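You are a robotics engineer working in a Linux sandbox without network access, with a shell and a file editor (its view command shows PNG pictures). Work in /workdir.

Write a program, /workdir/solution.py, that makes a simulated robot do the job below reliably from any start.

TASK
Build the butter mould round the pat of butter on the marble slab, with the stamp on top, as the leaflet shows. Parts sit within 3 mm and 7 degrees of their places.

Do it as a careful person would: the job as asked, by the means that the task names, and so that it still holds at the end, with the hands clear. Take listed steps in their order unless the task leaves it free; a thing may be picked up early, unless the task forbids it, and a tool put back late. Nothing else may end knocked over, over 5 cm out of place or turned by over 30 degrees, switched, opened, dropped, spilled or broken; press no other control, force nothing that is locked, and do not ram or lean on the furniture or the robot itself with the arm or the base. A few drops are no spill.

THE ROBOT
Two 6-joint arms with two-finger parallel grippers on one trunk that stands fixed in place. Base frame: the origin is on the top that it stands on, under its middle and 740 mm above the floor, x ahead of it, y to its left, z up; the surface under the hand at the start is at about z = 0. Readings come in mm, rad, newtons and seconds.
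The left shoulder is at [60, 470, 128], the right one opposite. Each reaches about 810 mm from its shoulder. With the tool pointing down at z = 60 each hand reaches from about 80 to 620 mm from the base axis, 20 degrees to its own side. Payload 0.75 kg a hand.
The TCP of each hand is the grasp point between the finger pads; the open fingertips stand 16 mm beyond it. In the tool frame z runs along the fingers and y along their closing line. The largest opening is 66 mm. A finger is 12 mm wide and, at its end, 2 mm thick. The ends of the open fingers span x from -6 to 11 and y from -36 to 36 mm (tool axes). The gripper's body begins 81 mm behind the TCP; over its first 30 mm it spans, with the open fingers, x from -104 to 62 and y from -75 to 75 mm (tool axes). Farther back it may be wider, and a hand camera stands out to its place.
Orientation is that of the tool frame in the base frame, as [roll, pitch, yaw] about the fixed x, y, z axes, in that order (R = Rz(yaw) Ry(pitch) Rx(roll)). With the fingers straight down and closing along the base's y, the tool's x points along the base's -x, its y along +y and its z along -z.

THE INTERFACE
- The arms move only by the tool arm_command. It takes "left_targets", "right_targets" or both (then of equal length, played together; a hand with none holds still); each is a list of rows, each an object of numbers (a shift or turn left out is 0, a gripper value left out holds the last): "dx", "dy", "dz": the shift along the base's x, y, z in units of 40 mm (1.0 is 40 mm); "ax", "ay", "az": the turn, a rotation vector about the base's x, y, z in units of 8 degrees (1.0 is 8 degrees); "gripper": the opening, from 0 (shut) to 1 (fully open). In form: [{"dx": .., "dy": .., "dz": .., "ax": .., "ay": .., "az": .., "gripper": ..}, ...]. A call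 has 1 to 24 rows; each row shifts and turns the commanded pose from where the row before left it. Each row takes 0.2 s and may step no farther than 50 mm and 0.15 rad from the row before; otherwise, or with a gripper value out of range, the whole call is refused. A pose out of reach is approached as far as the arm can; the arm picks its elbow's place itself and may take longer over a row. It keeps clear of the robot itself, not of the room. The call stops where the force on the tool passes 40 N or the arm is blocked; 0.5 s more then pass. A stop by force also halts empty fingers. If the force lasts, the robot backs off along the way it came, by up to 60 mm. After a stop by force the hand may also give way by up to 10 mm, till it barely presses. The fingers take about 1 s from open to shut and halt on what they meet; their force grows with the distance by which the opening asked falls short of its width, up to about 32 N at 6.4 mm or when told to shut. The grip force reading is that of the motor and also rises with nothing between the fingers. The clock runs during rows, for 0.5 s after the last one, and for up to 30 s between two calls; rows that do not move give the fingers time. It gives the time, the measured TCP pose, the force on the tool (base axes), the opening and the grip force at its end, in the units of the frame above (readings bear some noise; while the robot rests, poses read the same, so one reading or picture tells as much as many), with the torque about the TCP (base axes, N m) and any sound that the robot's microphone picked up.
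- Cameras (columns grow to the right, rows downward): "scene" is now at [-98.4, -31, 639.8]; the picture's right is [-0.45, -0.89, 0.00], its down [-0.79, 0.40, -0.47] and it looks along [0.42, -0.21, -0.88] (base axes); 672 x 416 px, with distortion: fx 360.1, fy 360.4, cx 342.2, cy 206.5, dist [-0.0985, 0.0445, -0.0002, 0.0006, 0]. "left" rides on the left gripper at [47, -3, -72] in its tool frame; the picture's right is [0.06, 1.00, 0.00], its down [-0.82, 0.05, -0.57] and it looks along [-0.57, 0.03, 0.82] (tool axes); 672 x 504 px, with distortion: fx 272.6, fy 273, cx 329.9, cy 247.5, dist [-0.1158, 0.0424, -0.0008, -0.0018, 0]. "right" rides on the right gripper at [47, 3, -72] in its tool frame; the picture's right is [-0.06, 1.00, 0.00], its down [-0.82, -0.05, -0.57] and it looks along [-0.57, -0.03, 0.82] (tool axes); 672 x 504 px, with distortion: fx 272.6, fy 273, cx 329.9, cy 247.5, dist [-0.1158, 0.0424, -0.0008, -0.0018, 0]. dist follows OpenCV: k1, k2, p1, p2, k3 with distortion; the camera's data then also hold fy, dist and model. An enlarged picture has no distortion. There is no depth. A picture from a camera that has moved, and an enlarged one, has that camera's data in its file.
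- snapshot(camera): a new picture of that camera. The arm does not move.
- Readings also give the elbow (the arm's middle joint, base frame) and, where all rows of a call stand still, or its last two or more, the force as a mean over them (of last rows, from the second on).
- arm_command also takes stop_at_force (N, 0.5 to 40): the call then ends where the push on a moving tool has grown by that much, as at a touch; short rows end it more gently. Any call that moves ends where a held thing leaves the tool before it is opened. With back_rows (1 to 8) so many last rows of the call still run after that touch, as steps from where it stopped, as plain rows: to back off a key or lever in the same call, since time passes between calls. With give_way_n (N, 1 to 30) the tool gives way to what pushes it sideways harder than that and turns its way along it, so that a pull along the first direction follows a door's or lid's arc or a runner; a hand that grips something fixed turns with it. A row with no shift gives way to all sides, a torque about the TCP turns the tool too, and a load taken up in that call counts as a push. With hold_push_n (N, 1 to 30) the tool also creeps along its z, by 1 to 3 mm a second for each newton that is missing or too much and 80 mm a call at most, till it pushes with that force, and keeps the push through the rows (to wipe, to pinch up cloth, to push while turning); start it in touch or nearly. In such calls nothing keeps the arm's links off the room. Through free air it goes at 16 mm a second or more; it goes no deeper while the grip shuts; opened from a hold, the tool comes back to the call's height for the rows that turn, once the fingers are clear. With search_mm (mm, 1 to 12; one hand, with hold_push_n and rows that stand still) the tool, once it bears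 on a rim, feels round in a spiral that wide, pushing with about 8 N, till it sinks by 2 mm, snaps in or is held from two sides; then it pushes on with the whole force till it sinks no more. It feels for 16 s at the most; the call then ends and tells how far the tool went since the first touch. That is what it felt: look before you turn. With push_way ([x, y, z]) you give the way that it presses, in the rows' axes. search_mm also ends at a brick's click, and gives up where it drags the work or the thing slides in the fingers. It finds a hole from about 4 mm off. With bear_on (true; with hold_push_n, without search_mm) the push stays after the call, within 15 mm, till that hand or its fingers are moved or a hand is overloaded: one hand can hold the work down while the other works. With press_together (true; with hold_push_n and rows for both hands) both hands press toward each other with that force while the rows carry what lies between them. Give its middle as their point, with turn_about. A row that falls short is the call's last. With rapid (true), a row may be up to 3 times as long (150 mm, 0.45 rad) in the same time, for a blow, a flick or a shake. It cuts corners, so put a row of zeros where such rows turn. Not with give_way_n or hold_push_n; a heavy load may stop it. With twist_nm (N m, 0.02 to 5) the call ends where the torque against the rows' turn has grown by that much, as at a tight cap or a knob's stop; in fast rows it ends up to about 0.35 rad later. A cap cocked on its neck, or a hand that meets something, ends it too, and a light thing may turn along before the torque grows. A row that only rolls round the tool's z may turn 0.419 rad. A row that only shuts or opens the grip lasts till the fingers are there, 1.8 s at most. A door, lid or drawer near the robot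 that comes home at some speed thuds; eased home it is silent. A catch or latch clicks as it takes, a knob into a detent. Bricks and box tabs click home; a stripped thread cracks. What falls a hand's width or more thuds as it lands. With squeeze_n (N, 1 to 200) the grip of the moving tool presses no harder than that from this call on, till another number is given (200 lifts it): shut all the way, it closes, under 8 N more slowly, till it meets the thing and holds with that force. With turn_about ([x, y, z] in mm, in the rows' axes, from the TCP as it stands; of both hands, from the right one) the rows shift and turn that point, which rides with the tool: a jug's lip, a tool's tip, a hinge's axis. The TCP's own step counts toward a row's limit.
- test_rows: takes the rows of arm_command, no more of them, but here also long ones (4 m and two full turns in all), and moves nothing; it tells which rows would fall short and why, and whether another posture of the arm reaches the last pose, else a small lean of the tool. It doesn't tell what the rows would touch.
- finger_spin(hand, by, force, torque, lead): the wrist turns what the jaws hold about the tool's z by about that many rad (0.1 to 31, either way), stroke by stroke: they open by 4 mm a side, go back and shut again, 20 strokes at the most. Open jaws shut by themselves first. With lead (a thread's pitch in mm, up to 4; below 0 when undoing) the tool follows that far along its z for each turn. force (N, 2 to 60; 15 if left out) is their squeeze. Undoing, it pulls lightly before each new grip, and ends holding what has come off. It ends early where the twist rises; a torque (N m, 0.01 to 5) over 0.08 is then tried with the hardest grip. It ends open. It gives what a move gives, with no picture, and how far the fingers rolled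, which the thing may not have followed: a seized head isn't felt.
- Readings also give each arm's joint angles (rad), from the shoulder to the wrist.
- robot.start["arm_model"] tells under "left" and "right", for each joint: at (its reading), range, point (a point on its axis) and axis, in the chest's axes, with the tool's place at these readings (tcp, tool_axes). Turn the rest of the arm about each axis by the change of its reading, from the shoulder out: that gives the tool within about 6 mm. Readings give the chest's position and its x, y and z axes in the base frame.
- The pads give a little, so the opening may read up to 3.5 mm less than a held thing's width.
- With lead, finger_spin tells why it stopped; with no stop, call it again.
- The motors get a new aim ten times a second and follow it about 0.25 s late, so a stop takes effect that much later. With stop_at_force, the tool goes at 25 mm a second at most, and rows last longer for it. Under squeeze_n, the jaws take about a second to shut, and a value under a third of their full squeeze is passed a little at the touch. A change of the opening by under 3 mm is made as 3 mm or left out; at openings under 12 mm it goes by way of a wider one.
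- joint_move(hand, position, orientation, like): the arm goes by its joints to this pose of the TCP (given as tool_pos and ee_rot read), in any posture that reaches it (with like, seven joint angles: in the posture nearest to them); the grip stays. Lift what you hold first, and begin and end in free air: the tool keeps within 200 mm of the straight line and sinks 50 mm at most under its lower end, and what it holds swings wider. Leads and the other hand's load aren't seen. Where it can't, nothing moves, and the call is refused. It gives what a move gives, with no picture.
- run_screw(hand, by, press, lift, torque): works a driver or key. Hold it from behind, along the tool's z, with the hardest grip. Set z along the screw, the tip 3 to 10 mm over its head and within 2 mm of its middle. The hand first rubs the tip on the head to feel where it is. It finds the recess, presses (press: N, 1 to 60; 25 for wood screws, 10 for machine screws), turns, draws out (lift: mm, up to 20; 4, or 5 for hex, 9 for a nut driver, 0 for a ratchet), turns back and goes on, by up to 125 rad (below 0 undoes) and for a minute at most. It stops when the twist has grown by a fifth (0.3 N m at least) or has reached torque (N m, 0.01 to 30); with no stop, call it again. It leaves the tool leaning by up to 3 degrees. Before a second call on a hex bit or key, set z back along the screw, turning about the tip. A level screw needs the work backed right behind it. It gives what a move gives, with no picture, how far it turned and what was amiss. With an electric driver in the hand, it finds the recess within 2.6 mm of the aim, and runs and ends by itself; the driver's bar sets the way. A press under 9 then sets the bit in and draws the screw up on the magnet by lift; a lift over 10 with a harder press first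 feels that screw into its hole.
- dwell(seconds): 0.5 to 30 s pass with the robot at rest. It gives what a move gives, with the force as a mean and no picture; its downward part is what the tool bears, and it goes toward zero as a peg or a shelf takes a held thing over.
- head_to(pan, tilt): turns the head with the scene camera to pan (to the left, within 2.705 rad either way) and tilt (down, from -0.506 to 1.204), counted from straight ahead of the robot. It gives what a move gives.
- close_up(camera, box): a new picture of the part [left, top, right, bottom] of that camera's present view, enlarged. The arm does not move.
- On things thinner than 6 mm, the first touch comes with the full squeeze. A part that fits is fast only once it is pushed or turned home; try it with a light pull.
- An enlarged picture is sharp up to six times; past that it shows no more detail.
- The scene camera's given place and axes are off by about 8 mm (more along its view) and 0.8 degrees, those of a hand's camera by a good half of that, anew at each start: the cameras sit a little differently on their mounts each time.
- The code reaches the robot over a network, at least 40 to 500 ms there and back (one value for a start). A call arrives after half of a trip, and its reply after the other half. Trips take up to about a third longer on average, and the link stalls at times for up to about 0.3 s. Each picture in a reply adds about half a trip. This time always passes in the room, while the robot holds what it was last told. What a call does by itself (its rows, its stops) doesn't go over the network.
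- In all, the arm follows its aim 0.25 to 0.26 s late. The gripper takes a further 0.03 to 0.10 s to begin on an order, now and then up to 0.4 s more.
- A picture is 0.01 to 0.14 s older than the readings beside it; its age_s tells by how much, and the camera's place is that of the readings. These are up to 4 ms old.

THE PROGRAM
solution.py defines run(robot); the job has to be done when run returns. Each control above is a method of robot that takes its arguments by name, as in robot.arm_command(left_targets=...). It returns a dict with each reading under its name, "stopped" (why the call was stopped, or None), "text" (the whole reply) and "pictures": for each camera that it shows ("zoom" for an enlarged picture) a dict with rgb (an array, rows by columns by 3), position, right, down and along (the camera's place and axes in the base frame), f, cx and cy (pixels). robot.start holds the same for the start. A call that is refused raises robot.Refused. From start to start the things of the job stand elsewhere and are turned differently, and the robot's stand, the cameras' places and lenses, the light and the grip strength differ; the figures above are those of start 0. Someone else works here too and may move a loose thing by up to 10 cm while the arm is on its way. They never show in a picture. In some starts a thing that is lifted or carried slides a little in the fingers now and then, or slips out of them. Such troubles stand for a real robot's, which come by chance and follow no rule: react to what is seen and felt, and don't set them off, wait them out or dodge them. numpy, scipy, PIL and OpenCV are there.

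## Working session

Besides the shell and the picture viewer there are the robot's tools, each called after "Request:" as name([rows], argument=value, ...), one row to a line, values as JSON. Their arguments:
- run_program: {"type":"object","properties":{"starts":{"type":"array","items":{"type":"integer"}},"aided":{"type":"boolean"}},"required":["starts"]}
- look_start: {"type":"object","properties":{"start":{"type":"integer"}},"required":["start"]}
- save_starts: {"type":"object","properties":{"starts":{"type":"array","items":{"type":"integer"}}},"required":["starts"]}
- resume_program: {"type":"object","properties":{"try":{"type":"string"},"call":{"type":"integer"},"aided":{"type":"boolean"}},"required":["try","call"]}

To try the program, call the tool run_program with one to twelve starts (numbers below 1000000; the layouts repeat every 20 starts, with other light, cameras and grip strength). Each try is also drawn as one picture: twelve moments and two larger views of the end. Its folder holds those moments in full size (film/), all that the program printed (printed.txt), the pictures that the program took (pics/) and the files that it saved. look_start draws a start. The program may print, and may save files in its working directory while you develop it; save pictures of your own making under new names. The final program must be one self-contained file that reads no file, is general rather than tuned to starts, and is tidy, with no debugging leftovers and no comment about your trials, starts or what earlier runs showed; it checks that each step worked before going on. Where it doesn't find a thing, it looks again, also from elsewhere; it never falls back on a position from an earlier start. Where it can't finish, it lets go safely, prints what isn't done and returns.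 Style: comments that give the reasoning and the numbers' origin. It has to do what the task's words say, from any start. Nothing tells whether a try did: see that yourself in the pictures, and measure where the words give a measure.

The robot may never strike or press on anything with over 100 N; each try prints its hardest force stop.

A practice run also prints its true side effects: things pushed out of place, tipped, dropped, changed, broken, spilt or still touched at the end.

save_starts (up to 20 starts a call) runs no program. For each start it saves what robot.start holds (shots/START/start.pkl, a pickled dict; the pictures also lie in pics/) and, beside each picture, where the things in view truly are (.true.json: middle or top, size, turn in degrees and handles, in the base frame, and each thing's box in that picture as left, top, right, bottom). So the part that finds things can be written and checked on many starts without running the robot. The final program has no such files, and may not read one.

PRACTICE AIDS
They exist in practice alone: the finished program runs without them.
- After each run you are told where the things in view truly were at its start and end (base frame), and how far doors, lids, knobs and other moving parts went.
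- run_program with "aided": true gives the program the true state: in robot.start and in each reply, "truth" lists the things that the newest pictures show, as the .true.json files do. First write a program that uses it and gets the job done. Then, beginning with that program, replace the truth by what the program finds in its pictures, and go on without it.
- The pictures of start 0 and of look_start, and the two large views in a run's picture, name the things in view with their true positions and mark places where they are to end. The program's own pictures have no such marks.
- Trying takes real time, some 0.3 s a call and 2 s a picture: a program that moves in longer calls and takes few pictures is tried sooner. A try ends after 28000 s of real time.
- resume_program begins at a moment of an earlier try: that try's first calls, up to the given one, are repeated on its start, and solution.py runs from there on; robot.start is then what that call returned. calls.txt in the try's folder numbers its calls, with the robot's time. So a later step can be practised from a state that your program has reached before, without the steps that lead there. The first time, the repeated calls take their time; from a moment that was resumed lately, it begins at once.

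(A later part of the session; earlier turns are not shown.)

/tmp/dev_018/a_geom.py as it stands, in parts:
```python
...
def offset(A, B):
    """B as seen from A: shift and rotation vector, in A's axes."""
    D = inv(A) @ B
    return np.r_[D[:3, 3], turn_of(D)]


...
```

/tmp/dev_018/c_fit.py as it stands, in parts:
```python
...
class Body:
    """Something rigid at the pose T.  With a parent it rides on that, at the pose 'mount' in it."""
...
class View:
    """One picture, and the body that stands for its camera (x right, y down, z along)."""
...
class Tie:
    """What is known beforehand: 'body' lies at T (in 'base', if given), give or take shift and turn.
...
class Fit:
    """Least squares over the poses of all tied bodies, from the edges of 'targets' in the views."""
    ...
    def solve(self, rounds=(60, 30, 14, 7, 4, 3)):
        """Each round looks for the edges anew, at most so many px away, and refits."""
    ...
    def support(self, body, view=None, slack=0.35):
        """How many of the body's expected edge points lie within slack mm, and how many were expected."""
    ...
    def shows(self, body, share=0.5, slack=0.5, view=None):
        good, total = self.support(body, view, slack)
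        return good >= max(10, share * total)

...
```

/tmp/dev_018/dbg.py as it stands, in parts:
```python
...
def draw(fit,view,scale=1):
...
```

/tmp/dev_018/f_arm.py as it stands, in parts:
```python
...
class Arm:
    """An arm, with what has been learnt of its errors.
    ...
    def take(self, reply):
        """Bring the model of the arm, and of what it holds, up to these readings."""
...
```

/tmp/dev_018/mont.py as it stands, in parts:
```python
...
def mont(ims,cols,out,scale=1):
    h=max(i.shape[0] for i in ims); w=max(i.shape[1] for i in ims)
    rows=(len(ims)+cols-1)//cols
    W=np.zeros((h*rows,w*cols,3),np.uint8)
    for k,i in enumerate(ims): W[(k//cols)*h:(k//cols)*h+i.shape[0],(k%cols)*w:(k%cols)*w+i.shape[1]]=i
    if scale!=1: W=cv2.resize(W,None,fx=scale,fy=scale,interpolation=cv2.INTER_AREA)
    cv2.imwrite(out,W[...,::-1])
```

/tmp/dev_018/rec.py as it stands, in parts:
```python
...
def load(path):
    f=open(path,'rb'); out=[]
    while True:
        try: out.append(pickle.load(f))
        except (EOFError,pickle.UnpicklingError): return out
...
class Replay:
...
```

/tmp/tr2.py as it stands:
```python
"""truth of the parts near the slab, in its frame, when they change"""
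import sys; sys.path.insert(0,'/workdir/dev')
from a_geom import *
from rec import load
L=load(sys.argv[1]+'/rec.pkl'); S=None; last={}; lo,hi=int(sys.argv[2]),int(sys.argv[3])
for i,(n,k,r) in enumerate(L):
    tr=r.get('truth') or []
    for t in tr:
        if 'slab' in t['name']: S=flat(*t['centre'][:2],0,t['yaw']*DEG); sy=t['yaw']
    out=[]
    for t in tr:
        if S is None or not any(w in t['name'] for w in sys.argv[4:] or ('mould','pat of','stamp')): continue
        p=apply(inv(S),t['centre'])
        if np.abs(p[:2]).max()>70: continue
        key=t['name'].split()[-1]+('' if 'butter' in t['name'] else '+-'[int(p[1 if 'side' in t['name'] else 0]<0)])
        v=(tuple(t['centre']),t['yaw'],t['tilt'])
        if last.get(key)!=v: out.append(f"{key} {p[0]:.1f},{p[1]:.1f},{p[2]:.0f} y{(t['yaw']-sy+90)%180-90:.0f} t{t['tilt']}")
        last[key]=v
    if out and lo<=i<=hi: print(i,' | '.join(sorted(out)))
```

```bash
cd /workdir; awk -F'[][]' '$2>=47 && $2<=66' runs/019_start11/log.txt | cut -c1-260; echo; awk -F'[][]' '$2>=89 && $2<=130' runs/019_start11/log.txt | cut -c1-260; ls runs/019_start11/dbg_0[56]*
```

```text
[47]   look left surprise [ 0.6   0.3  -0.79 -0.   -0.32 -0.03] slab:101/101,105/126 block:2/2,0/0 block:16/16,0/0 side:11/11,7/7 butter:64/65,41/41 stamp:18/18,0/0 
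[47] PUT pat of butter [ 0.55 -0.33  0.17  0.22  0.2   1.74]
[47] PLAN long side right 0.3 True [222.86 -37.43  14.03]
[47] route 0 0 0.12 5.8 [17, 40]
[48] route 0 0 0.12 12.0 [40, 40]
[52]   look right surprise [ -9.26 -12.67   1.18   0.17   3.09  -6.94] slab:33/41,7/7 block:28/38,49/52 side:31/31,48/48 side:45/48,73/73 butter:23/26,0/0 stamp:2/11,0/0 
[53]     move [-1.   -2.25 -2.97  0.22 -0.21 -0.36]
[55]   look right surprise [ 0.61 -0.24 -0.25  0.17 -0.05  0.03] slab:28/44,7/7 block:27/42,48/50 side:40/40,25/25 side:78/78,54/54 butter:24/26,0/0 stamp:10/17,0/0 
[55] steer [-0.39 -2.49 -3.22  0.38 -0.3  -0.34]
[56]     move [ 0.4   0.87  0.58 -0.18 -0.02 -0.25]
[58]   look right surprise [ 0.08  0.19  0.08 -0.01  0.05 -0.04] slab:32/42,7/7 block:27/44,44/44 side:42/42,17/17 side:86/91,37/37 butter:27/31,0/0 stamp:0/9,0/0 
[58] steer [ 0.43  1.02  0.62 -0.16  0.01 -0.42]
[59] gripped 10.0 32.6
[62]   look right surprise [ 0.37 -0.05  0.12 -0.08 -0.11  0.07] slab:1/10,3/3 block:24/32,57/63 side:42/42,24/24 side:4/75,1/52 butter:12/18,0/0 stamp:13/21,0/0 ABSENT long side
[62]       TRUTH long mould side [295.0, -232.0, 79.0] yaw -73.0 tilt 1
[62]       TRUTH long mould side [348.0, -215.0, 39.0] yaw -73.0 tilt 0
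[62]       TRUTH long slotted block [320.0, -224.0, 10.0] yaw -73.0 tilt 0
[62]   look right surprise [ 0.71 -0.31  0.15 -0.25 -0.32 -0.04] slab:4/13,3/3 block:27/35,57/61 side:42/42,24/24 side:68/73,57/57 butter:14/20,0/0 stamp:13/21,0/0 
[62] in hand [ 0.88 -5.27  0.93  0.28 -0.45  0.06]
[62] route 0 40 0.12 0.5 [27, 23]
[65]   look right surprise [-4.31 -0.03 -1.54 -0.19 -0.08  0.25] slab:89/99,43/44 block:0/0,20/21 block:13/15,33/38 side:0/0,9/12 side:64/71,26/28 end:16/19,27/29 end:11/11,2/3 butter:37/46,9/9 stamp:49/51,37/38 
[65]       TRUTH long mould side [213.0, -50.0, 111.0] yaw -24.0 tilt 1
[66]     move [-1.62  1.38  2.46  0.11  0.34  0.22]

[89]   look right surprise [ 0.26 -0.27  0.12 -0.07  0.03  0.01] slab:76/82,41/41 block:0/0,22/22 block:10/13,0/0 side:0/0,4/7 side:46/46,17/30 end:7/11,0/0 butter:42/46,12/13 stamp:36/52,15/15 
[89] PUT long side [ 0.3  -0.1  -0.13  0.28  0.61  0.16]
[89] PLAN long side right 0.5 True [246.02  19.05  14.17]
[89] route 0 0 0.12 6.8 [33, 40]
[93]   look right surprise [ 3.49 -0.91  1.18  0.31  0.23  0.08] slab:14/21,13/13 block:46/64,50/54 side:64/64,73/73 side:10/10,11/11 butter:10/11,0/0 stamp:16/22,0/0 
[94]     move [ 1.42  2.74  1.15 -0.13  0.13  0.02]
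[96]   look right surprise [-0.42 -0.39  0.02 -0.06  0.07 -0.15] slab:18/24,13/13 block:54/73,50/54 side:53/55,56/56 side:12/15,11/11 butter:11/12,0/0 stamp:12/19,0/0 
[96] steer [ 0.92  2.44  1.06 -0.17  0.22 -0.14]
[97]     move [ 0.62  0.53 -0.53 -0.2  -0.06  0.12]
[99]   look right surprise [ 0.07 -0.3  -0.13  0.08  0.01  0.07] slab:17/24,13/13 block:56/77,50/54 side:90/91,45/45 side:14/16,11/11 butter:11/12,0/0 stamp:0/6,0/0 
[99] steer [ 0.65  0.25 -0.7  -0.12 -0.05  0.18]
[100] gripped 10.0 32.8
[103]   look right surprise [ 0.09  3.57  1.59  0.07 -0.21  0.31] slab:5/13,10/10 block:7/65,30/38 side:0/73,77/77 side:4/6,0/0 butter:5/6,0/0 stamp:17/35,0/0 ABSENT long side
[103]       TRUTH long mould side [342.0, -216.0, 81.0] yaw -73.0 tilt 1
[103]   look right surprise [-0.55  4.41  1.03  0.28  0.   -0.09] slab:5/14,10/10 block:24/64,29/37 side:1/74,77/77 side:4/6,0/0 butter:5/6,0/0 stamp:16/35,0/0 ABSENT long side
[103] SETBACK not seen where expected: long side
[105] route 0 0 0.12 12.0 [40, 40]
[109] fit slab(77, 77) long side(39, 41) pat of butter(32, 32)
[109]       TRUTH long mould side [286.0, -414.0, 195.0] yaw -164.0 tilt 2
[110] fit long block(110, 117)
[110]       TRUTH long mould side [224.0, -48.0, 45.0] yaw -23.0 tilt 0
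[111] fit small block(79, 88) short end(44, 44) short end(47, 47)
[112] fit stamp(95, 96)
[112] PLAN long side right 0.4 True [246.13  19.01  14.17]
[112] route 0 0 0.12 4.7 [40, 24]
[115]   look right surprise [  5.75  -5.91 -15.05  -0.3   -0.23   0.01] slab:33/37,35/35 block:7/13,44/45 block:16/16,34/39 side:30/69,13/38 side:36/38,32/35 end:14/14,27/28 end:0/0,12/13 butter:14/24,28/28 stamp:30/30,40/40 ABSENT long side
[115]       TRUTH long mould side [246.0, 8.0, 104.0] yaw 157.0 tilt 2
[115]   look right surprise [  6.04  -6.01 -15.11  -0.34  -0.31  -0.02] slab:34/42,35/35 block:7/13,44/45 block:16/16,34/39 side:71/77,34/39 side:36/38,33/35 end:14/14,27/28 end:0/0,12/13 butter:13/27,29/29 stamp:31/31,40/40 
[116]     move [-0.51 -2.45  0.67 -0.27  0.28 -0.1 ]
[118]   look right surprise [ 0.5   1.36  1.28  0.16  0.08 -0.14] slab:44/62,37/38 block:11/15,32/39 side:76/76,32/37 side:52/54,33/36 end:0/0,27/28 end:0/0,4/5 butter:34/48,29/29 stamp:24/24,38/38 
[118]       TRUTH long mould side [253.0, 20.0, 70.0] yaw 158.0 tilt 10
[118] steer [-0.05 -3.63 -1.07 -0.21  0.19 -0.02]
[119]     move [ 0.12  0.69 -1.96  0.36  0.16  0.01]
[121]   look right surprise [ 0.3  -0.04  0.37 -0.02 -0.01 -0.02] slab:36/44,38/39 block:9/13,32/38 side:75/76,23/23 side:49/51,34/38 end:0/0,27/28 end:0/0,2/3 butter:19/33,28/28 stamp:26/26,38/38 
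[121] steer [ 0.33  0.71 -2.22  0.29  0.25  0.11]
[122]     move [-0.23  0.49 -0.26  0.07  0.23 -0.17]
[124]   look right surprise [-0.13  0.06 -0.28 -0.01  0.   -0.02] slab:36/44,32/35 block:8/13,22/22 block:8/13,31/38 side:77/77,17/22 side:43/45,35/39 end:0/0,28/29 end:0/0,2/3 butter:18/32,26/27 stamp:27/27,36/37 
[124]       TRUTH long mould side [250.0, 11.0, 67.0] yaw 157.0 tilt 10
[124] steer [-0.3   0.48  0.31  0.16  0.15 -0.17]
[128]   look right surprise [ 0.   -0.24 -0.27 -0.02  0.02  0.06] slab:36/44,36/37 block:11/15,31/37 side:75/77,22/23 side:49/51,34/39 end:0/0,28/29 end:0/0,1/2 butter:20/33,28/28 stamp:22/22,36/36 
[128]       TRUTH long mould side [224.0, -48.0, 45.0] yaw -23.0 tilt 0
[128] entry 2 [-3.37 -2.66 16.4   7.98  5.73  0.67] past [-4.66  1.11] depth 0.7 [0. 0. 0.]
runs/019_start11/dbg_052_017_look.jpg
runs/019_start11/dbg_055_018_look.jpg
runs/019_start11/dbg_058_019_look.jpg
runs/019_start11/dbg_062_020_look.jpg
runs/019_start11/dbg_062_021_look.jpg
runs/019_start11/dbg_065_022_look.jpg
runs/019_start11/dbg_068_023_look.jpg
```

```bash
cd /workdir; cat > /tmp/rd.py <<'E'
import sys; sys.path.insert(0,'/workdir/dev')
from rec import load
import numpy as np
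np.set_printoptions(precision=3,suppress=True,linewidth=220)
L=load(f'/workdir/runs/{sys.argv[1]}/rec.pkl'); a=sys.argv[4]
for i in range(int(sys.argv[2]),int(sys.argv[3])+1):
    n,k,r=L[i]
    if n in('snapshot','close_up'): continue
    rows=k.get(a+'_targets') or []
    tot=np.array([sum(x.get(c,0) for x in rows) for c in ('dx','dy','dz','ax','ay','az')])*[40,40,40,8,8,8]
    print(i,n,len(rows),tot.round(1),[x['gripper'] for x in rows if 'gripper' in x],'->',r['t'],r[a+'_tool_pos'],np.array(r[a+'_joint angles']),r[a+'_width'],r[a+'_force'],r['stopped'],[kk for kk in r if 'sound' in kk and r[kk]] and r.get('sound'))
E
python3 /tmp/rd.py 019_start11 53 63 right;  python3 /tmp/rd.py 019_start11 94 104 right
```

```text
53 arm_command 8 [ -3.2  -9.  -26.1   4.8  -0.3  -8.1] [] -> 78.8 [295.6, -226.5, 111.1] [ 0.771 -0.009  0.     1.984  0.056  1.136 -1.   ] 30.0 [3.4, 3.9, 0.8] None []
56 arm_command 9 [ -3.9  -0.9 -42.8  -1.4   1.2  -0.2] [] -> 82.0 [293.1, -228.4, 75.3] [ 0.775  0.042  0.     2.054  0.056  1.026 -0.997] 30.0 [-0.1, 0.9, 2.8] None []
59 arm_command 4 [ 1.8  0.4  5.4  0.5 -0.6  0.2] [0.0] -> 84.8 [292.8, -228.9, 75.2] [ 0.771  0.042  0.     2.054  0.061  1.028 -1.004] 10.0 [0.8, 0.2, 0.1] None []
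60 arm_command 9 [ 0.1  0.5 45.2  0.6 -0.2  0.4] [] -> 87.2 [291.3, -229.7, 114.8] [ 0.771 -0.023  0.     1.986  0.059  1.161 -0.997] 10.0 [0.4, -0.1, -3.8] None []
63 arm_command 13 [-86.1 181.4  28.5  -0.6  -0.9  49.9] [] -> 92.2 [208.4, -47.9, 147.5] [ 1.211  0.314  0.     1.417  0.047  1.4   -1.408] 10.0 [-1.6, -5.4, -2.5] None []
94 arm_command 9 [ -6.2   3.  -45.5  -1.1   1.6  -0.2] [] -> 130.3 [337.2, -215.8, 107.0] [ 0.717  0.117  0.     1.84   0.051  1.168 -1.058] 30.0 [-0.3, -0.6, 2.8] None []
97 arm_command 8 [  3.1  -0.8 -30.6   0.2  -0.2  -0.6] [] -> 133.2 [339.5, -215.1, 76.7] [ 0.714  0.164  0.     1.887  0.056  1.072 -1.059] 30.0 [1.3, 1.0, 2.2] None []
100 arm_command 4 [ 1.5  1.9  7.6  0.6 -0.8  0.4] [0.0] -> 135.8 [339.4, -215.2, 76.6] [ 0.714  0.164  0.     1.887  0.056  1.072 -1.059] 10.0 [-0.3, 0.1, -0.1] None []
101 arm_command 9 [ 0.7  1.1 47.3  0.8 -0.7  0.2] [] -> 138.2 [339.4, -214.0, 118.5] [ 0.717  0.112  0.     1.805  0.052  1.204 -1.056] 10.0 [0.1, 0.8, -3.9] None []
104 dwell 0 [0 0 0 0 0 0] [] -> 142.4 [339.8, -213.1, 120.0] [ 0.717  0.11   0.     1.803  0.052  1.206 -1.056] 10.0 [0.0, 0.6, -2.5] None []
```

View /workdir/runs/019_start11/dbg_062_021_look.jpg

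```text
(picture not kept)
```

```bash
cd /workdir; cat dev/dbg.py dev/mont.py; head -12 runs/019_start11/calls.txt | cut -c1-200; cat dev/calib.py | head -70
```

```text
from c_fit import *
from mont import mont
def draw(fit,view,scale=1):
    im=view.rgb.astype(np.uint8).copy()
    if scale!=1: im=cv2.resize(im,None,fx=scale,fy=scale,interpolation=cv2.INTER_LINEAR)
    for v,b,m in fit.seen:
        if v is not view: continue
        px=view.project(apply(b.place,m['local']))
        close=m['found']&(np.abs(m['left'])<np.maximum(1.2,0.35/m['scale']))
        for p,c in zip(px,close):
            q=(p+0.5)*scale-0.5
            cv2.circle(im,(int(q[0]*16),int(q[1]*16)),22,(0,255,0) if c else (255,0,0),-1,cv2.LINE_AA,4)
    return im
def wire(im,view,bodies,col=(255,255,0)):
    for b in bodies:
        for s in b.shape.solids:
            P=apply(b.place,s.corners)
            if (apply(inv(view.camera.place),P)[:,2]<5).any(): continue
            h=cv2.convexHull(view.project(P).astype(np.float32))
            cv2.polylines(im,[np.round(h).astype(np.int32)],True,col,1)
    return im
def campose(p):
    T=np.eye(4); M=np.stack([p['right'],p['down'],p['along']],1); u,_,vt=np.linalg.svd(M); T[:3,:3]=u@vt; T[:3,3]=p['position']; return T
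def toolpose(r,h):
    T=np.eye(4); T[:3,:3]=Rotation.from_euler('xyz',r[h+'_ee_rot']).as_matrix(); T[:3,3]=r[h+'_tool_pos']; return T

SH={'grooved marble slab':SLAB,'long mould side':SIDE,'short mould end':END,'pat of butter':PAT,'butter stamp':STAMP_SHAPE,
'long slotted block':SIDE_BLOCK,'small slotted block':END_BLOCK,'butter dish':DISH_SHAPE,'leaflet':LEAFLET}
def truthbodies(tr): return [Body(t['name'],SH[t['name']],flat(*t['centre'][:2],t['foot_top_z'][0],t['yaw']*DEG)) for t in tr if t['name'] in SH]
def robotbodies(r):
    out=[Body('post',POST)]
    for h in('left','right'):
        hand=Body('hand',PALM,toolpose(r,h)); out+=[hand]+[Body('f',FINGERS[s],parent=hand,mount=flat(0,s*r[h+'_width']/2)) for s in(-1,1)]
    return out
import sys, numpy as np, cv2
def mont(ims,cols,out,scale=1):
    h=max(i.shape[0] for i in ims); w=max(i.shape[1] for i in ims)
    rows=(len(ims)+cols-1)//cols
    W=np.zeros((h*rows,w*cols,3),np.uint8)
    for k,i in enumerate(ims): W[(k//cols)*h:(k//cols)*h+i.shape[0],(k%cols)*w:(k%cols)*w+i.shape[1]]=i
    if scale!=1: W=cv2.resize(W,None,fx=scale,fy=scale,interpolation=cv2.INTER_AREA)
    cv2.imwrite(out,W[...,::-1])
1 2.6 s dwell
2 5.6 s arm_command
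3 9.1 s arm_command
4 9.2 s snapshot
5 9.5 s snapshot
6 10.7 s head_to
7 12.0 s dwell
8 12.1 s snapshot
9 12.2 s snapshot
10 15.3 s close_up
11 21.1 s close_up
12 23.0 s close_up
import sys,pickle,time; sys.path.insert(0,'/workdir/dev')
from dbg import *
np.set_printoptions(precision=2,suppress=True,linewidth=150)
D=pickle.load(open('runs/005_start5/log.pkl','rb')); L=[e for e in D['log'] if e['kind']=='pic']
def pl(c): return lambda a,b,h,radius: plain_shape((a,b,h),radius,c)
MK={'grooved marble slab':(slab_shape,dict(length=180,width=130,radius=2.5,g_len=129,g_wide=11.7,g_y=30.5),('radius','g_len','g_wide','g_y')),
'long mould side':(side_shape,dict(length=128,thick=11,top=62,radius=1.0),('thick','radius','length','top')),
'short mould end':(pl(WOOD),dict(a=8,b=56,h=66,radius=1),('a','b','h','radius')),
'pat of butter':(pl(BUTTER),dict(a=76,b=45,h=36,radius=3),('a','b','h','radius')),
'butter stamp':(stamp_shape,dict(length=80,width=48,plate=12,radius=1.5),('length','width','plate','radius')),
'long slotted block':(pl(BLOCK),dict(a=90,b=100,h=20,radius=2),('radius',)),'small slotted block':(pl(BLOCK),dict(a=110,b=50,h=20,radius=2),('radius',)),'butter dish':(pl(DISH),dict(a=125,b=95,h=4,radius=1),())}
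B=[Body(t['name'],MK[t['name']][0](**MK[t['name']][1]),flat(*t['centre'][:2],t['foot_top_z'][0],t['yaw']*DEG)) for t in D['start']['truth'] if t['name'] in MK]
tg=[b for b in B if b.name!='butter dish']
bt=[Tie(b,b.T,(.4,.4,.01),(.01,.01,.4)) for b in tg]
S=[]
for i in (0,2,4,6,8,10,12,14,16,20,22,24,26):
    e=L[i]; h=e['cam']; Tt=toolpose(e['r'],h)
    hand=Body('hand',palm_shape(),Tt.copy()); cam=Body('cam',parent=hand,mount=inv(Tt)@campose(e['pic']))
    F=[Body('f',finger_shape(s),parent=hand,mount=flat(0,s*33)) for s in(-1,1)]
    views=[View(e['pic'],cam),View(L[i+1]['pic'],cam)]
    ties=[Tie(hand,Tt,8,3.5,about=flat(0,0,-200))]
    Fit(views[:1],tg,B+F+[hand],ties).solve()
    S.append((views,B+F+[hand],ties))
# scene close-ups of run 003
import json,glob
from PIL import Image
sc=None;vs=[]
for k in (6,7,8,9,10):
    p=json.load(open(f'runs/003_start5/pics/{k:03d}_zoom.json')); p['rgb']=np.array(Image.open(f'runs/003_start5/pics/{k:03d}_zoom.png').convert('RGB'))
    sc=sc or Body('scene',T=campose(p)); vs.append(View(p,sc))
t=[Tie(sc,sc.T,10,1)]; Fit(vs,tg,B,t).solve((100,60,30,14,7,4)); S.append((vs,B,t)); print('scene',offset(t[0].T,sc.T)*[1,1,1,57,57,57])
P=[(n,k) for n in MK for k in MK[n][2]]; P0={p:MK[p[0]][1][p[1]] for p in P}
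for it in range(7):
    allf=Fit([],tg,B,bt+[t for s in S for t in s[2]])
    H0,g0=allf.tie_terms(); n=allf.size; H=np.zeros((n+len(P),)*2); g=np.zeros(n+len(P)); H[:n,:n]=H0; g[:n]=g0
    for j,p in enumerate(P): H[n+j,n+j]+=1; g[n+j]+=P0[p]-MK[p[0]][1][p[1]]
    pert={p:MK[p[0]][0](**{**MK[p[0]][1],p[1]:MK[p[0]][1][p[1]]+0.05}) for p in P}
    res={}
    for views,bodies,ties in S:
        for v in views:
            if v.dist.any() and it>1: continue
            for b in tg:
                m=expected_edges(v,b,bodies)
                if m is None: continue
                off,found=find_edges(v,m,np.full(len(m['px']),7. if it<3 else 4.))
                _,J=allf.edge_terms(v,b,m); JP=np.zeros((len(J),len(P)))
                eye=apply(inv(b.T),v.camera.place[:3,3])
                for j,p in enumerate(P):
                    if p[0]==b.name: JP[:,j]=np.sum((v.project(apply(b.T,outline_points(pert[p],eye,m['which'],m['along'])[0]))-m['px'])*m['normal'],1)/0.05
                J=np.c_[J,JP]; wd=(2 if it<2 else 0.8); w=found/(1+(off/wd)**2)**2/0.4**2*np.minimum(1,8/np.bincount(m['which'])[m['which']])
                H+=J.T*w@J; g+=J.T@(w*off)
                for k in np.unique(m['which']):
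                    s=(m['which']==k)&found
                    if s.sum()>8: res.setdefault((b.name,k),[]).append(round(float(np.median((off*m['scale'])[s])),2))
    st=np.linalg.solve(H,g); C=np.sqrt(np.diag(np.linalg.inv(H)))
    for b in allf.free: d=st[allf.columns(b)]; b.T=b.T@pose(d[:3],d[3:])
    for j,p in enumerate(P): MK[p[0]][1][p[1]]+=st[n+j]
    for b in B: b.shape=MK[b.name][0](**MK[b.name][1])
for j,p in enumerate(P): print(p,round(MK[p[0]][1][p[1]],2),round(C[n+j],2))
for k in sorted(res):
    if 'block' not in k[0]: print(k[0][:12],k[1],res[k])
for b in B: print(b.name,b.T[:3,3],round(yaw_of(b.T)/DEG,2))
pickle.dump((S,B),open('/tmp/cal.pkl','wb'))
```

```bash
cd /workdir; cat > /tmp/c1.py <<'E'
import sys,glob; sys.path.insert(0,'/workdir/dev')
from dbg import *
from g_world import *
from rec import *
import pickle
ims=[]; store=[]
for d in sorted(glob.glob('/workdir/runs/019_*')):
    R=Replay.__new__(Replay); f=open(d+'/rec.pkl','rb'); L=[pickle.load(f) for _ in range(7)]
    class S: start=L[0][2]
    for name,k in (('left',4),('right',5)):
        arm=Arm(S,name); arm.take(L[3][2]); assert L[k][0]=='snapshot' and L[k][1]['camera']==name
        view=View(L[k][2]['pictures'][name],arm.camera); given=arm.camera.place
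        view.camera=loose=Body('camera',T=given)
        fit=Fit([view],arm.fingers,arm.fingers,[Tie(loose,loose.T,(3,3,6),0.4)]).solve((50,35,20,12,7,4,3))
        print(d[-8:],name,offset(given,loose.T)*[1,1,1,57.3,57.3,57.3],[fit.support(f,None,.5) for f in arm.fingers],all(fit.shows(f) for f in arm.fingers))
        if d.endswith('11') or d.endswith('t1'): ims.append(draw(fit,view))
mont(ims,2,'/tmp/c1.png')
E
python3 /tmp/c1.py
```

```text
9_start0 left [-3.13  1.09  0.94 -0.26  0.16  0.31] [(52, 52), (52, 52)] True
9_start0 right [ 5.9  -4.01 -0.52  0.44  0.15  0.12] [(53, 53), (31, 50)] True
9_start1 left [ 0.53  3.26  4.13 -0.09  0.72  0.32] [(47, 57), (52, 52)] True
9_start1 right [-0.3  -0.19  1.07 -0.27 -0.03  0.26] [(52, 52), (43, 52)] True
_start11 left [-2.85  2.18  3.99 -0.19 -0.17 -0.03] [(50, 55), (55, 55)] True
_start11 right [-4.93  1.82  2.62 -0.19 -0.15  0.08] [(52, 52), (25, 55)] False
_start13 left [ 0.71 -2.83 -6.33 -0.05 -0.32 -0.34] [(36, 47), (46, 46)] True
_start13 right [ 1.06  6.67 -3.08 -0.24  0.34 -0.11] [(47, 47), (37, 47)] True
_start14 left [ 1.04  4.29 -7.28 -0.11  0.38 -0.08] [(45, 46), (44, 44)] True
_start14 right [ 0.07  4.28  4.13 -0.45  0.07  0.57] [(53, 53), (40, 54)] True
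9_start2 left [-0.48  0.06  8.84  0.22  0.63  0.07] [(55, 62), (59, 59)] True
9_start2 right [-0.87  1.17 -5.07  0.22 -0.17  0.69] [(46, 46), (37, 47)] True
9_start3 left [ 3.68 -0.06 10.63  0.25  0.46 -0.06] [(59, 65), (59, 59)] True
9_start3 right [ 3.93 -4.69 13.65 -0.09 -0.01 -0.34] [(66, 66), (46, 70)] True
9_start4 left [-2.27 -1.31 -4.01  0.1  -0.04  0.03] [(44, 49), (48, 48)] True
9_start4 right [ 0.93 -0.68 -5.07 -0.03 -0.44 -0.22] [(46, 46), (47, 47)] True
9_start5 left [-3.79  2.76 -0.89  0.26  0.13 -0.08] [(44, 50), (50, 50)] True
9_start5 right [ 1.27 -1.95 -0.31  0.15  0.03  0.13] [(52, 52), (49, 51)] True
9_start6 left [-3.08 -1.09  0.1   0.22  0.18  0.39] [(52, 52), (52, 52)] True
9_start6 right [-0.26  1.91 -5.19 -0.12  0.4  -0.22] [(46, 46), (41, 47)] True
9_start7 left [-3.39 -4.87  0.3   0.03 -0.25  0.12] [(52, 52), (53, 53)] True
9_start7 right [-0.5  -2.58  0.26  0.14 -0.59 -0.11] [(51, 51), (43, 53)] True
9_start9 left [ 0.36 -0.25  5.29  0.25 -0.36  0.15] [(53, 58), (56, 56)] True
9_start9 right [ 1.62 -0.23 -5.57  0.29 -0.36 -0.35] [(46, 46), (32, 47)] True
```

View /tmp/c1.png

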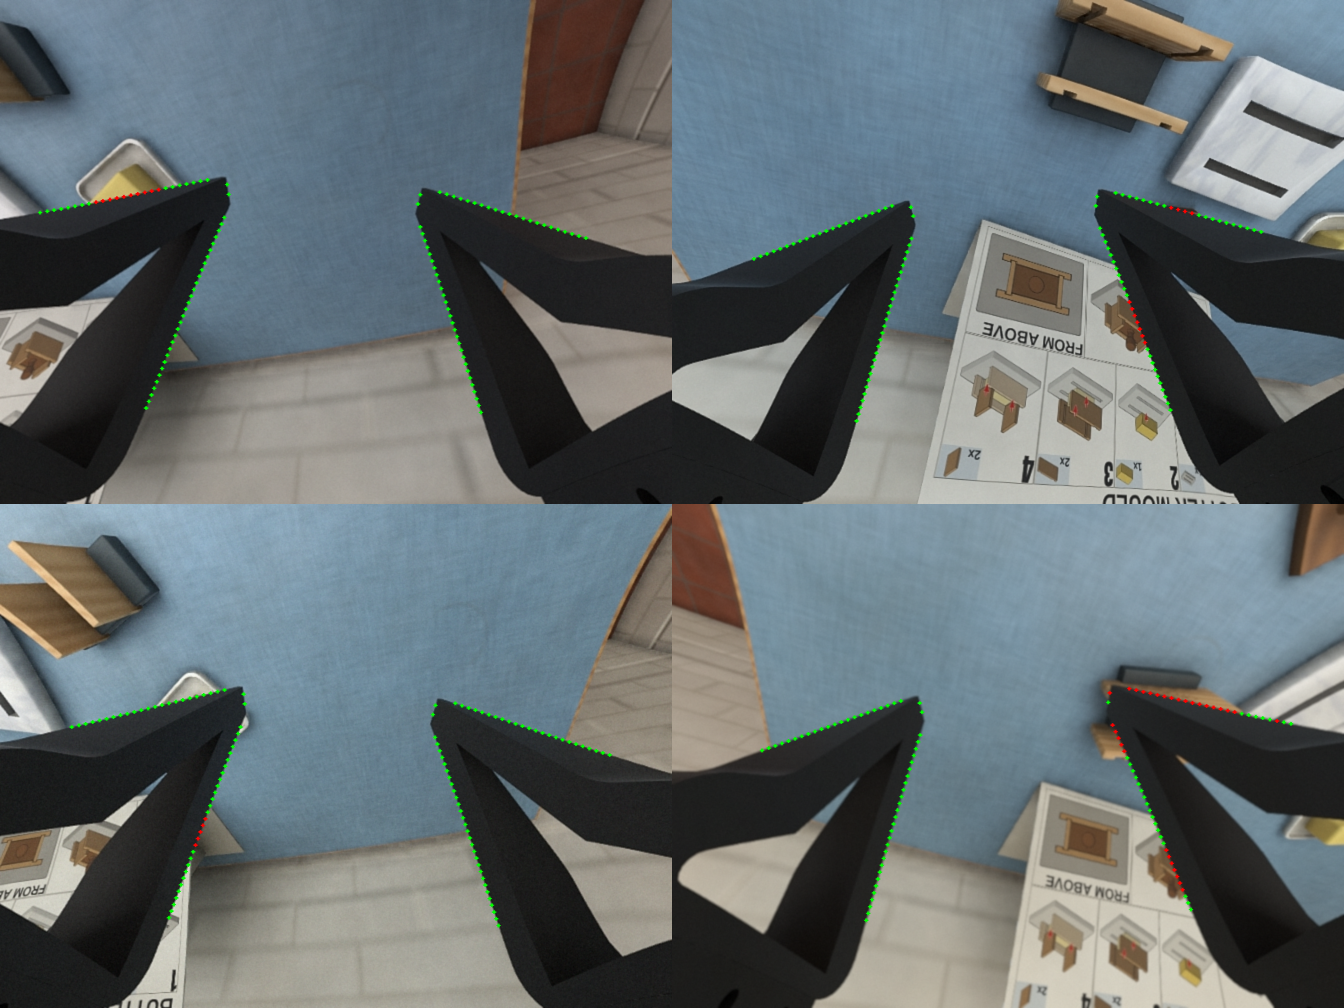

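```bash
cd /workdir; awk -F'[][]' '$2>=550 && $2<=572' runs/019_start4/log.txt | cut -c1-230; echo; awk -F'[][]' '$2>=178 && $2<=230' runs/019_start13/log.txt | cut -c1-230; ls runs/019_start4/dbg_56*
```

```text
[550]     move [-0.35  1.6  -1.12  0.31  0.35  0.2 ]
[551]     move [-0.09  0.06 -1.03  0.18  0.23  0.03]
[553]   look right surprise [-0.25 -0.4  -0.37 -0.01  0.11 -0.06] slab:55/55,50/54 block:0/0,41/41 block:10/12,16/24 side:30/32,24/25 side:35/35,9/9 end:15/16,0/0 end:6/6,20/21 stamp:4/10,0/0 
[553]       TRUTH butter stamp [209.0, -58.0, 91.0] yaw -31.0 tilt 2
[553] steer [-0.1  -0.28 -0.65  0.26  0.34  0.02]
[557]   look right surprise [ 0.23  0.14 -0.03 -0.07 -0.11 -0.1 ] slab:80/81,121/123 block:16/17,0/0 side:35/35,54/54 side:34/34,33/33 end:11/11,0/0 end:5/5,42/42 stamp:2/8,2/5 
[557] PUT stamp [-0.85 -1.32  0.    1.34 -0.88  0.07]
[559] route 0 0 0.12 12.0 [40, 40]
[562] fit slab(56, 56) long side(36, 36) long side(30, 30) short end(11, 11) short end(22, 22) pat of butter(0, 0) stamp(5, 11)
[563] fit long block(131, 138)
[564] fit small block(108, 125)
[564] PLAN stamp right 0.2 True [207.83 -61.18  60.15]
[564] route 0 0 0.12 12.0 [40, 40]
[568]   look right surprise [ 0.1   0.12  0.17  0.11 -0.07  0.03] slab:85/85,68/112 side:21/29,43/43 side:34/34,47/47 end:11/11,13/13 end:11/11,36/37 stamp:8/11,0/1 
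[569]     move [ 0.46  0.54 -2.01 -0.12 -0.24 -0.06]
[571]   look right surprise [ 0.18 -0.02  0.21  0.05 -0.07  0.01] slab:94/96,79/107 side:22/23,34/34 side:39/41,46/46 end:9/10,5/5 end:10/10,41/42 stamp:13/14,0/0 
[571] steer [ 0.19  0.43 -1.65 -0.09 -0.19 -0.05]
[572]     move [ 0.62  0.33  1.31  0.18  0.21 -0.42]

[178]     move [-0.34 -1.56  1.41  0.19  0.09  0.15]
[179]     move [ 0.52 -0.55 -0.47  0.13  0.09  0.17]
[181]   look left surprise [ 0.23 -0.07 -0.03  0.1   0.01 -0.09] slab:78/79,96/103 block:27/30,28/29 block:40/47,32/43 side:32/32,26/28 side:40/44,40/43 end:17/20,13/13 end:30/31,0/0 butter:22/22,32/32 stamp:26/26,19/19 
[181]       TRUTH short mould end [221.0, 197.0, 41.0] yaw -82.0 tilt 0
[181]       TRUTH short mould end [230.0, 38.0, 117.0] yaw -103.0 tilt 8
[181] steer [ 0.45 -0.37 -0.41  0.21  0.11  0.23]
[185]   look left surprise [-0.35 -0.04  0.26  0.04 -0.14  0.09] slab:85/85,99/103 block:26/27,26/26 block:48/50,30/40 side:28/28,22/22 side:38/45,42/45 end:19/19,11/11 end:25/25,0/0 butter:23/23,33/35 stamp:24/24,14/14 
[185]       TRUTH short mould end [227.0, 38.0, 109.0] yaw -103.0 tilt 9
[185] entry 2 [-0.4  -0.23 51.86 -9.08  0.27  0.01] past [-0.   -1.38] depth 4.6 [0. 0. 0.]
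[188]   look left surprise [ 0.31  0.21 -0.18 -0.02  0.08 -0.05] slab:50/50,102/106 block:24/25,24/24 block:51/53,30/39 side:25/25,21/22 side:41/45,44/45 end:18/21,14/14 end:30/30,0/0 butter:22/22,35/36 stamp:27/27,12/12 
[188] entry 2 [ 0.34  2.74 51.7  -7.87 -0.02 -0.16] past [0.   1.68] depth 4.2 [0.  1.8 0. ]
[191]   look left surprise [ 0.01 -0.22 -0.21 -0.04 -0.02 -0.04] slab:92/92,102/108 block:20/21,25/25 block:42/50,29/40 side:22/24,20/22 side:42/49,44/45 end:18/23,15/15 end:27/28,0/0 butter:20/21,37/37 stamp:17/23,12/12 
[191]       TRUTH short mould end [227.0, 38.0, 101.0] yaw -103.0 tilt 2
[191] entry 3 [ 0.02  2.36 43.32 -1.23 -0.15 -0.69] past [0.   1.55] depth 8.1 [0.  0.9 0. ]
[194]   look left surprise [ 0.01 -0.18 -0.07 -0.03  0.05  0.07] slab:106/106,101/109 block:18/21,22/22 block:41/51,26/37 side:23/23,20/22 side:52/56,48/48 end:21/21,4/4 end:20/21,0/0 butter:22/22,36/36 stamp:15/17,4/6 
[194]       TRUTH short mould end [221.0, 197.0, 41.0] yaw -82.0 tilt 0
[194]       TRUTH short mould end [232.0, 36.0, 81.0] yaw -102.0 tilt 1
[194] seat 25 [ 0.22 -0.53 23.77 -2.47 -0.39 -0.9 ] [-1.3  2.2 -0.1] 6.8
[197]   look left surprise [ 0.05  0.17  0.19  0.07  0.02 -0.  ] slab:113/114,65/74 block:19/20,18/18 block:42/58,21/33 side:15/15,23/24 side:65/71,45/48 end:15/15,6/6 end:9/10,0/0 butter:24/24,30/31 stamp:7/9,0/0 
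[197]       TRUTH short mould end [232.0, 35.0, 62.0] yaw -102.0 tilt 2
[197] seat -1 [-0.5  -0.67  4.38 -1.04 -0.26 -0.64] [-1.2  4.6 11.8] 6.8
[200]   look left surprise [ 0.01 -0.08 -0.02  0.03  0.02 -0.02] slab:113/115,66/74 block:19/20,18/18 block:39/57,22/33 side:14/16,22/24 side:104/111,45/48 end:14/14,6/6 end:8/8,0/0 butter:25/25,30/31 stamp:9/11,0/0 
[200] seat -4 [-0.71 -0.78  3.33  0.64 -0.05 -0.76] [-1.3  4.4 12.3] 7.0
[203]   look left surprise [-0.01  0.28 -0.16  0.03  0.02 -0.07] slab:110/112,65/73 block:19/20,18/18 block:44/60,24/34 side:14/17,23/25 side:70/72,44/48 end:14/14,5/5 end:5/6,0/0 butter:24/24,33/34 stamp:9/11,0/0 
[203] seat -7 [-0.12 -1.62  2.56 -0.93  0.13 -0.56] [ 2.6 -0.6  7.5] 7.0
[207]   look left surprise [-0.31 -0.18 -0.04 -0.    0.02  0.08] slab:92/96,40/47 block:18/20,0/0 block:29/44,35/44 side:23/25,40/41 side:47/50,54/57 end:19/19,15/15 end:24/25,0/0 butter:23/24,60/62 stamp:23/29,0/0 
[207] PUT short end [-0.63 -0.76  4.14 -0.2   0.3  -0.42]
[207] PLAN long side right 0.5 True [191.35  -1.32  14.19]
[207] route 0 0 0.12 6.4 [22, 40]
[208] route 0 0 0.12 12.0 [40, 40]
[212]   look right surprise [ 1.11  0.35  0.83 -0.15 -0.22 -0.12] slab:37/48,102/114 block:20/21,0/0 side:35/36,4/4 side:35/35,25/27 end:7/8,0/0 end:22/24,0/0 butter:26/26,15/17 
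[213]     move [ 0.75 -0.11 -0.25  0.28  0.21 -0.24]
[215]   look right surprise [ 0.12 -0.17  0.46 -0.03 -0.06  0.15] slab:30/43,97/109 block:17/19,0/0 side:43/44,14/14 side:69/71,32/34 end:11/11,0/0 end:25/27,0/0 butter:31/41,12/14 
[215] steer [ 1.03 -0.17 -0.06  0.42  0.07 -0.1 ]
[216]     move [ 0.82 -0.79 -0.59 -0.19 -0.15  0.13]
[218]   look right surprise [-0.35 -0.28  0.36 -0.09 -0.14  0.09] slab:30/46,80/81 block:13/14,0/0 side:42/43,10/10 side:77/79,40/42 end:13/14,0/0 end:16/18,0/0 butter:24/37,6/7 
[218] steer [ 0.47 -1.2  -0.31 -1.47 -0.31  0.19]
[219]     move [ 1.16  0.06  0.56  0.01 -0.01 -0.03]
[221]   look right surprise [ 0.31 -0.15 -0.02 -0.08  0.13  0.01] slab:32/48,80/81 block:12/14,0/0 side:45/47,6/6 side:80/81,39/42 end:13/13,0/0 end:14/16,0/0 butter:25/35,4/5 
[221] steer [ 1.36 -0.05  0.55  0.25  0.1   0.02]
[222] gripped 10.0 33.3
[225]   look right surprise [-0.09  0.59 -0.7   0.24 -0.08 -0.26] slab:31/39,117/129 block:4/6,0/0 side:42/43,17/17 side:62/66,61/65 end:1/2,0/0 end:14/14,0/0 butter:26/26,6/7 
[225]       TRUTH long mould side [189.0, -1.0, 83.0] yaw -102.0 tilt 6
[225]       TRUTH short mould end [239.0, 35.0, 83.0] yaw -102.0 tilt 26
[225] in hand [ 2.09 -0.13  0.6  -1.13  0.58 -0.04]
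[225] route 100 100 0 -1.1 [1, 5]
[228]   look right surprise [ 0.09  0.15 -0.57  0.06  0.01  0.04] slab:34/41,121/144 block:0/0,16/16 block:4/5,21/33 side:37/38,12/12 side:61/64,47/47 end:0/0,0/8 end:13/13,0/0 butter:23/24,26/26 
[228]       TRUTH long mould side [186.0, 1.0, 116.0] yaw -102.0 tilt 0
[228]       TRUTH short mould end [221.0, 197.0, 41.0] yaw -82.0 tilt 0
[228]       TRUTH short mould end [241.0, 35.0, 93.0] yaw -102.0 tilt 56
[229]     move [-0.15 -1.24  1.37 -0.57  0.11  0.2 ]
runs/019_start4/dbg_562_170_fit.jpg
runs/019_start4/dbg_563_171_fit.jpg
runs/019_start4/dbg_564_172_fit.jpg
runs/019_start4/dbg_568_173_look.jpg
```

```bash
cd /workdir; python3 /tmp/tr2.py runs/019_start13 159 260 | cut -c1-200 | head -70; python3 - <<'E'
import cv2,glob,numpy as np
f=sorted(glob.glob('/workdir/runs/019_start13/dbg_*'))
ims=[cv2.imread(x) for x in f if any(f'dbg_{n}_' in x for n in (203,207,225))]
cv2.imwrite('/tmp/a.png',np.vstack(ims))
E
```

```text
175 end- -45.1,0.6,138 y-1 t0
176 end- -45.1,0.6,137 y-1 t0
178 end- -45.5,-2.5,119 y-1 t8
179 end- -46.2,-3.7,117 y-1 t8
182 end- -44.8,-5.4,112 y-1 t8
183 end- -45.6,-6.6,109 y-1 t9 | side- -1.6,-31.0,45 y0 t1
184 side- -0.6,-30.8,45 y0 t1
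186 end- -46.7,-11.0,109 y-1 t8 | side- -1.2,-33.0,45 y0 t6
189 end- -45.6,-6.6,101 y-1 t2
192 end- -44.7,-1.3,81 y0 t1 | side+ -0.6,31.6,45 y0 t4 | side- 0.4,-30.6,45 y0 t1
195 end- -43.7,-1.1,62 y0 t2 | side+ -0.8,32.5,45 y0 t6 | side- 1.0,-33.5,45 y0 t6
198 side- 1.0,-33.5,45 y0 t7
200 end- -43.7,-1.1,61 y0 t3
201 end- -44.7,-1.3,61 y0 t3 | side+ -0.0,33.7,45 y0 t7
204 side+ -0.8,32.5,45 y0 t6 | side- 1.0,-33.5,45 y0 t6
223 end- -45.2,5.7,83 y0 t26 | side- 0.6,-36.7,83 y0 t6
224 side- 0.4,-35.7,83 y0 t6
226 end- -45.6,7.7,93 y0 t55 | side- -0.9,-39.0,116 y0 t0
228 end- -45.6,7.7,93 y0 t56 | side+ -0.8,32.5,45 y0 t5
229 end- -45.5,2.6,75 y-2 t27 | side+ -0.8,32.5,45 y0 t6 | side- -1.7,-40.2,71 y1 t10
231 side- -1.7,-40.2,72 y1 t10
232 end- -45.9,4.5,77 y-3 t20 | side- -2.5,-36.3,69 y1 t10
233 end- -45.9,4.5,75 y-1 t16 | side- -0.8,-34.9,65 y1 t10
234 end- -45.9,4.5,75 y-1 t17 | side- -0.8,-34.9,66 y0 t9
237 end- -46.7,3.4,74 y-3 t13 | side+ -0.8,32.5,45 y0 t4 | side- -2.9,-34.4,61 y1 t10
238 end- -46.3,1.4,72 y-2 t10 | side+ -0.6,31.6,45 y0 t2 | side- -1.5,-36.1,59 y1 t10
239 side- -1.5,-36.1,58 y1 t10
241 end- -42.4,2.2,72 y2 t9 | side+ 0.4,31.8,47 y0 t3 | side- 2.7,-32.1,58 y1 t6
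242 end- -42.4,2.2,72 y2 t8
243 end- -42.4,2.2,73 y2 t8 | side- 3.7,-31.9,58 y1 t6
244 butter -0.2,1.0,42 y2 t0 | end- -41.4,2.4,73 y2 t8 | side+ 1.4,32.0,48 y0 t4 | side- 4.7,-31.7,58 y1 t7
245 end- -40.4,2.7,73 y2 t8
246 end- -40.4,2.7,74 y2 t8
247 butter 0.8,1.2,42 y2 t0 | end- -43.9,-0.1,63 y2 t1 | side+ -0.4,30.6,45 y0 t0 | side- 1.6,-31.4,49 y0 t2
250 end- -44.9,-0.3,57 y1 t0 | side- 0.4,-30.6,45 y0 t1
253 end- -44.9,-0.3,57 y0 t0 | side- 0.4,-30.6,45 y0 t0
```

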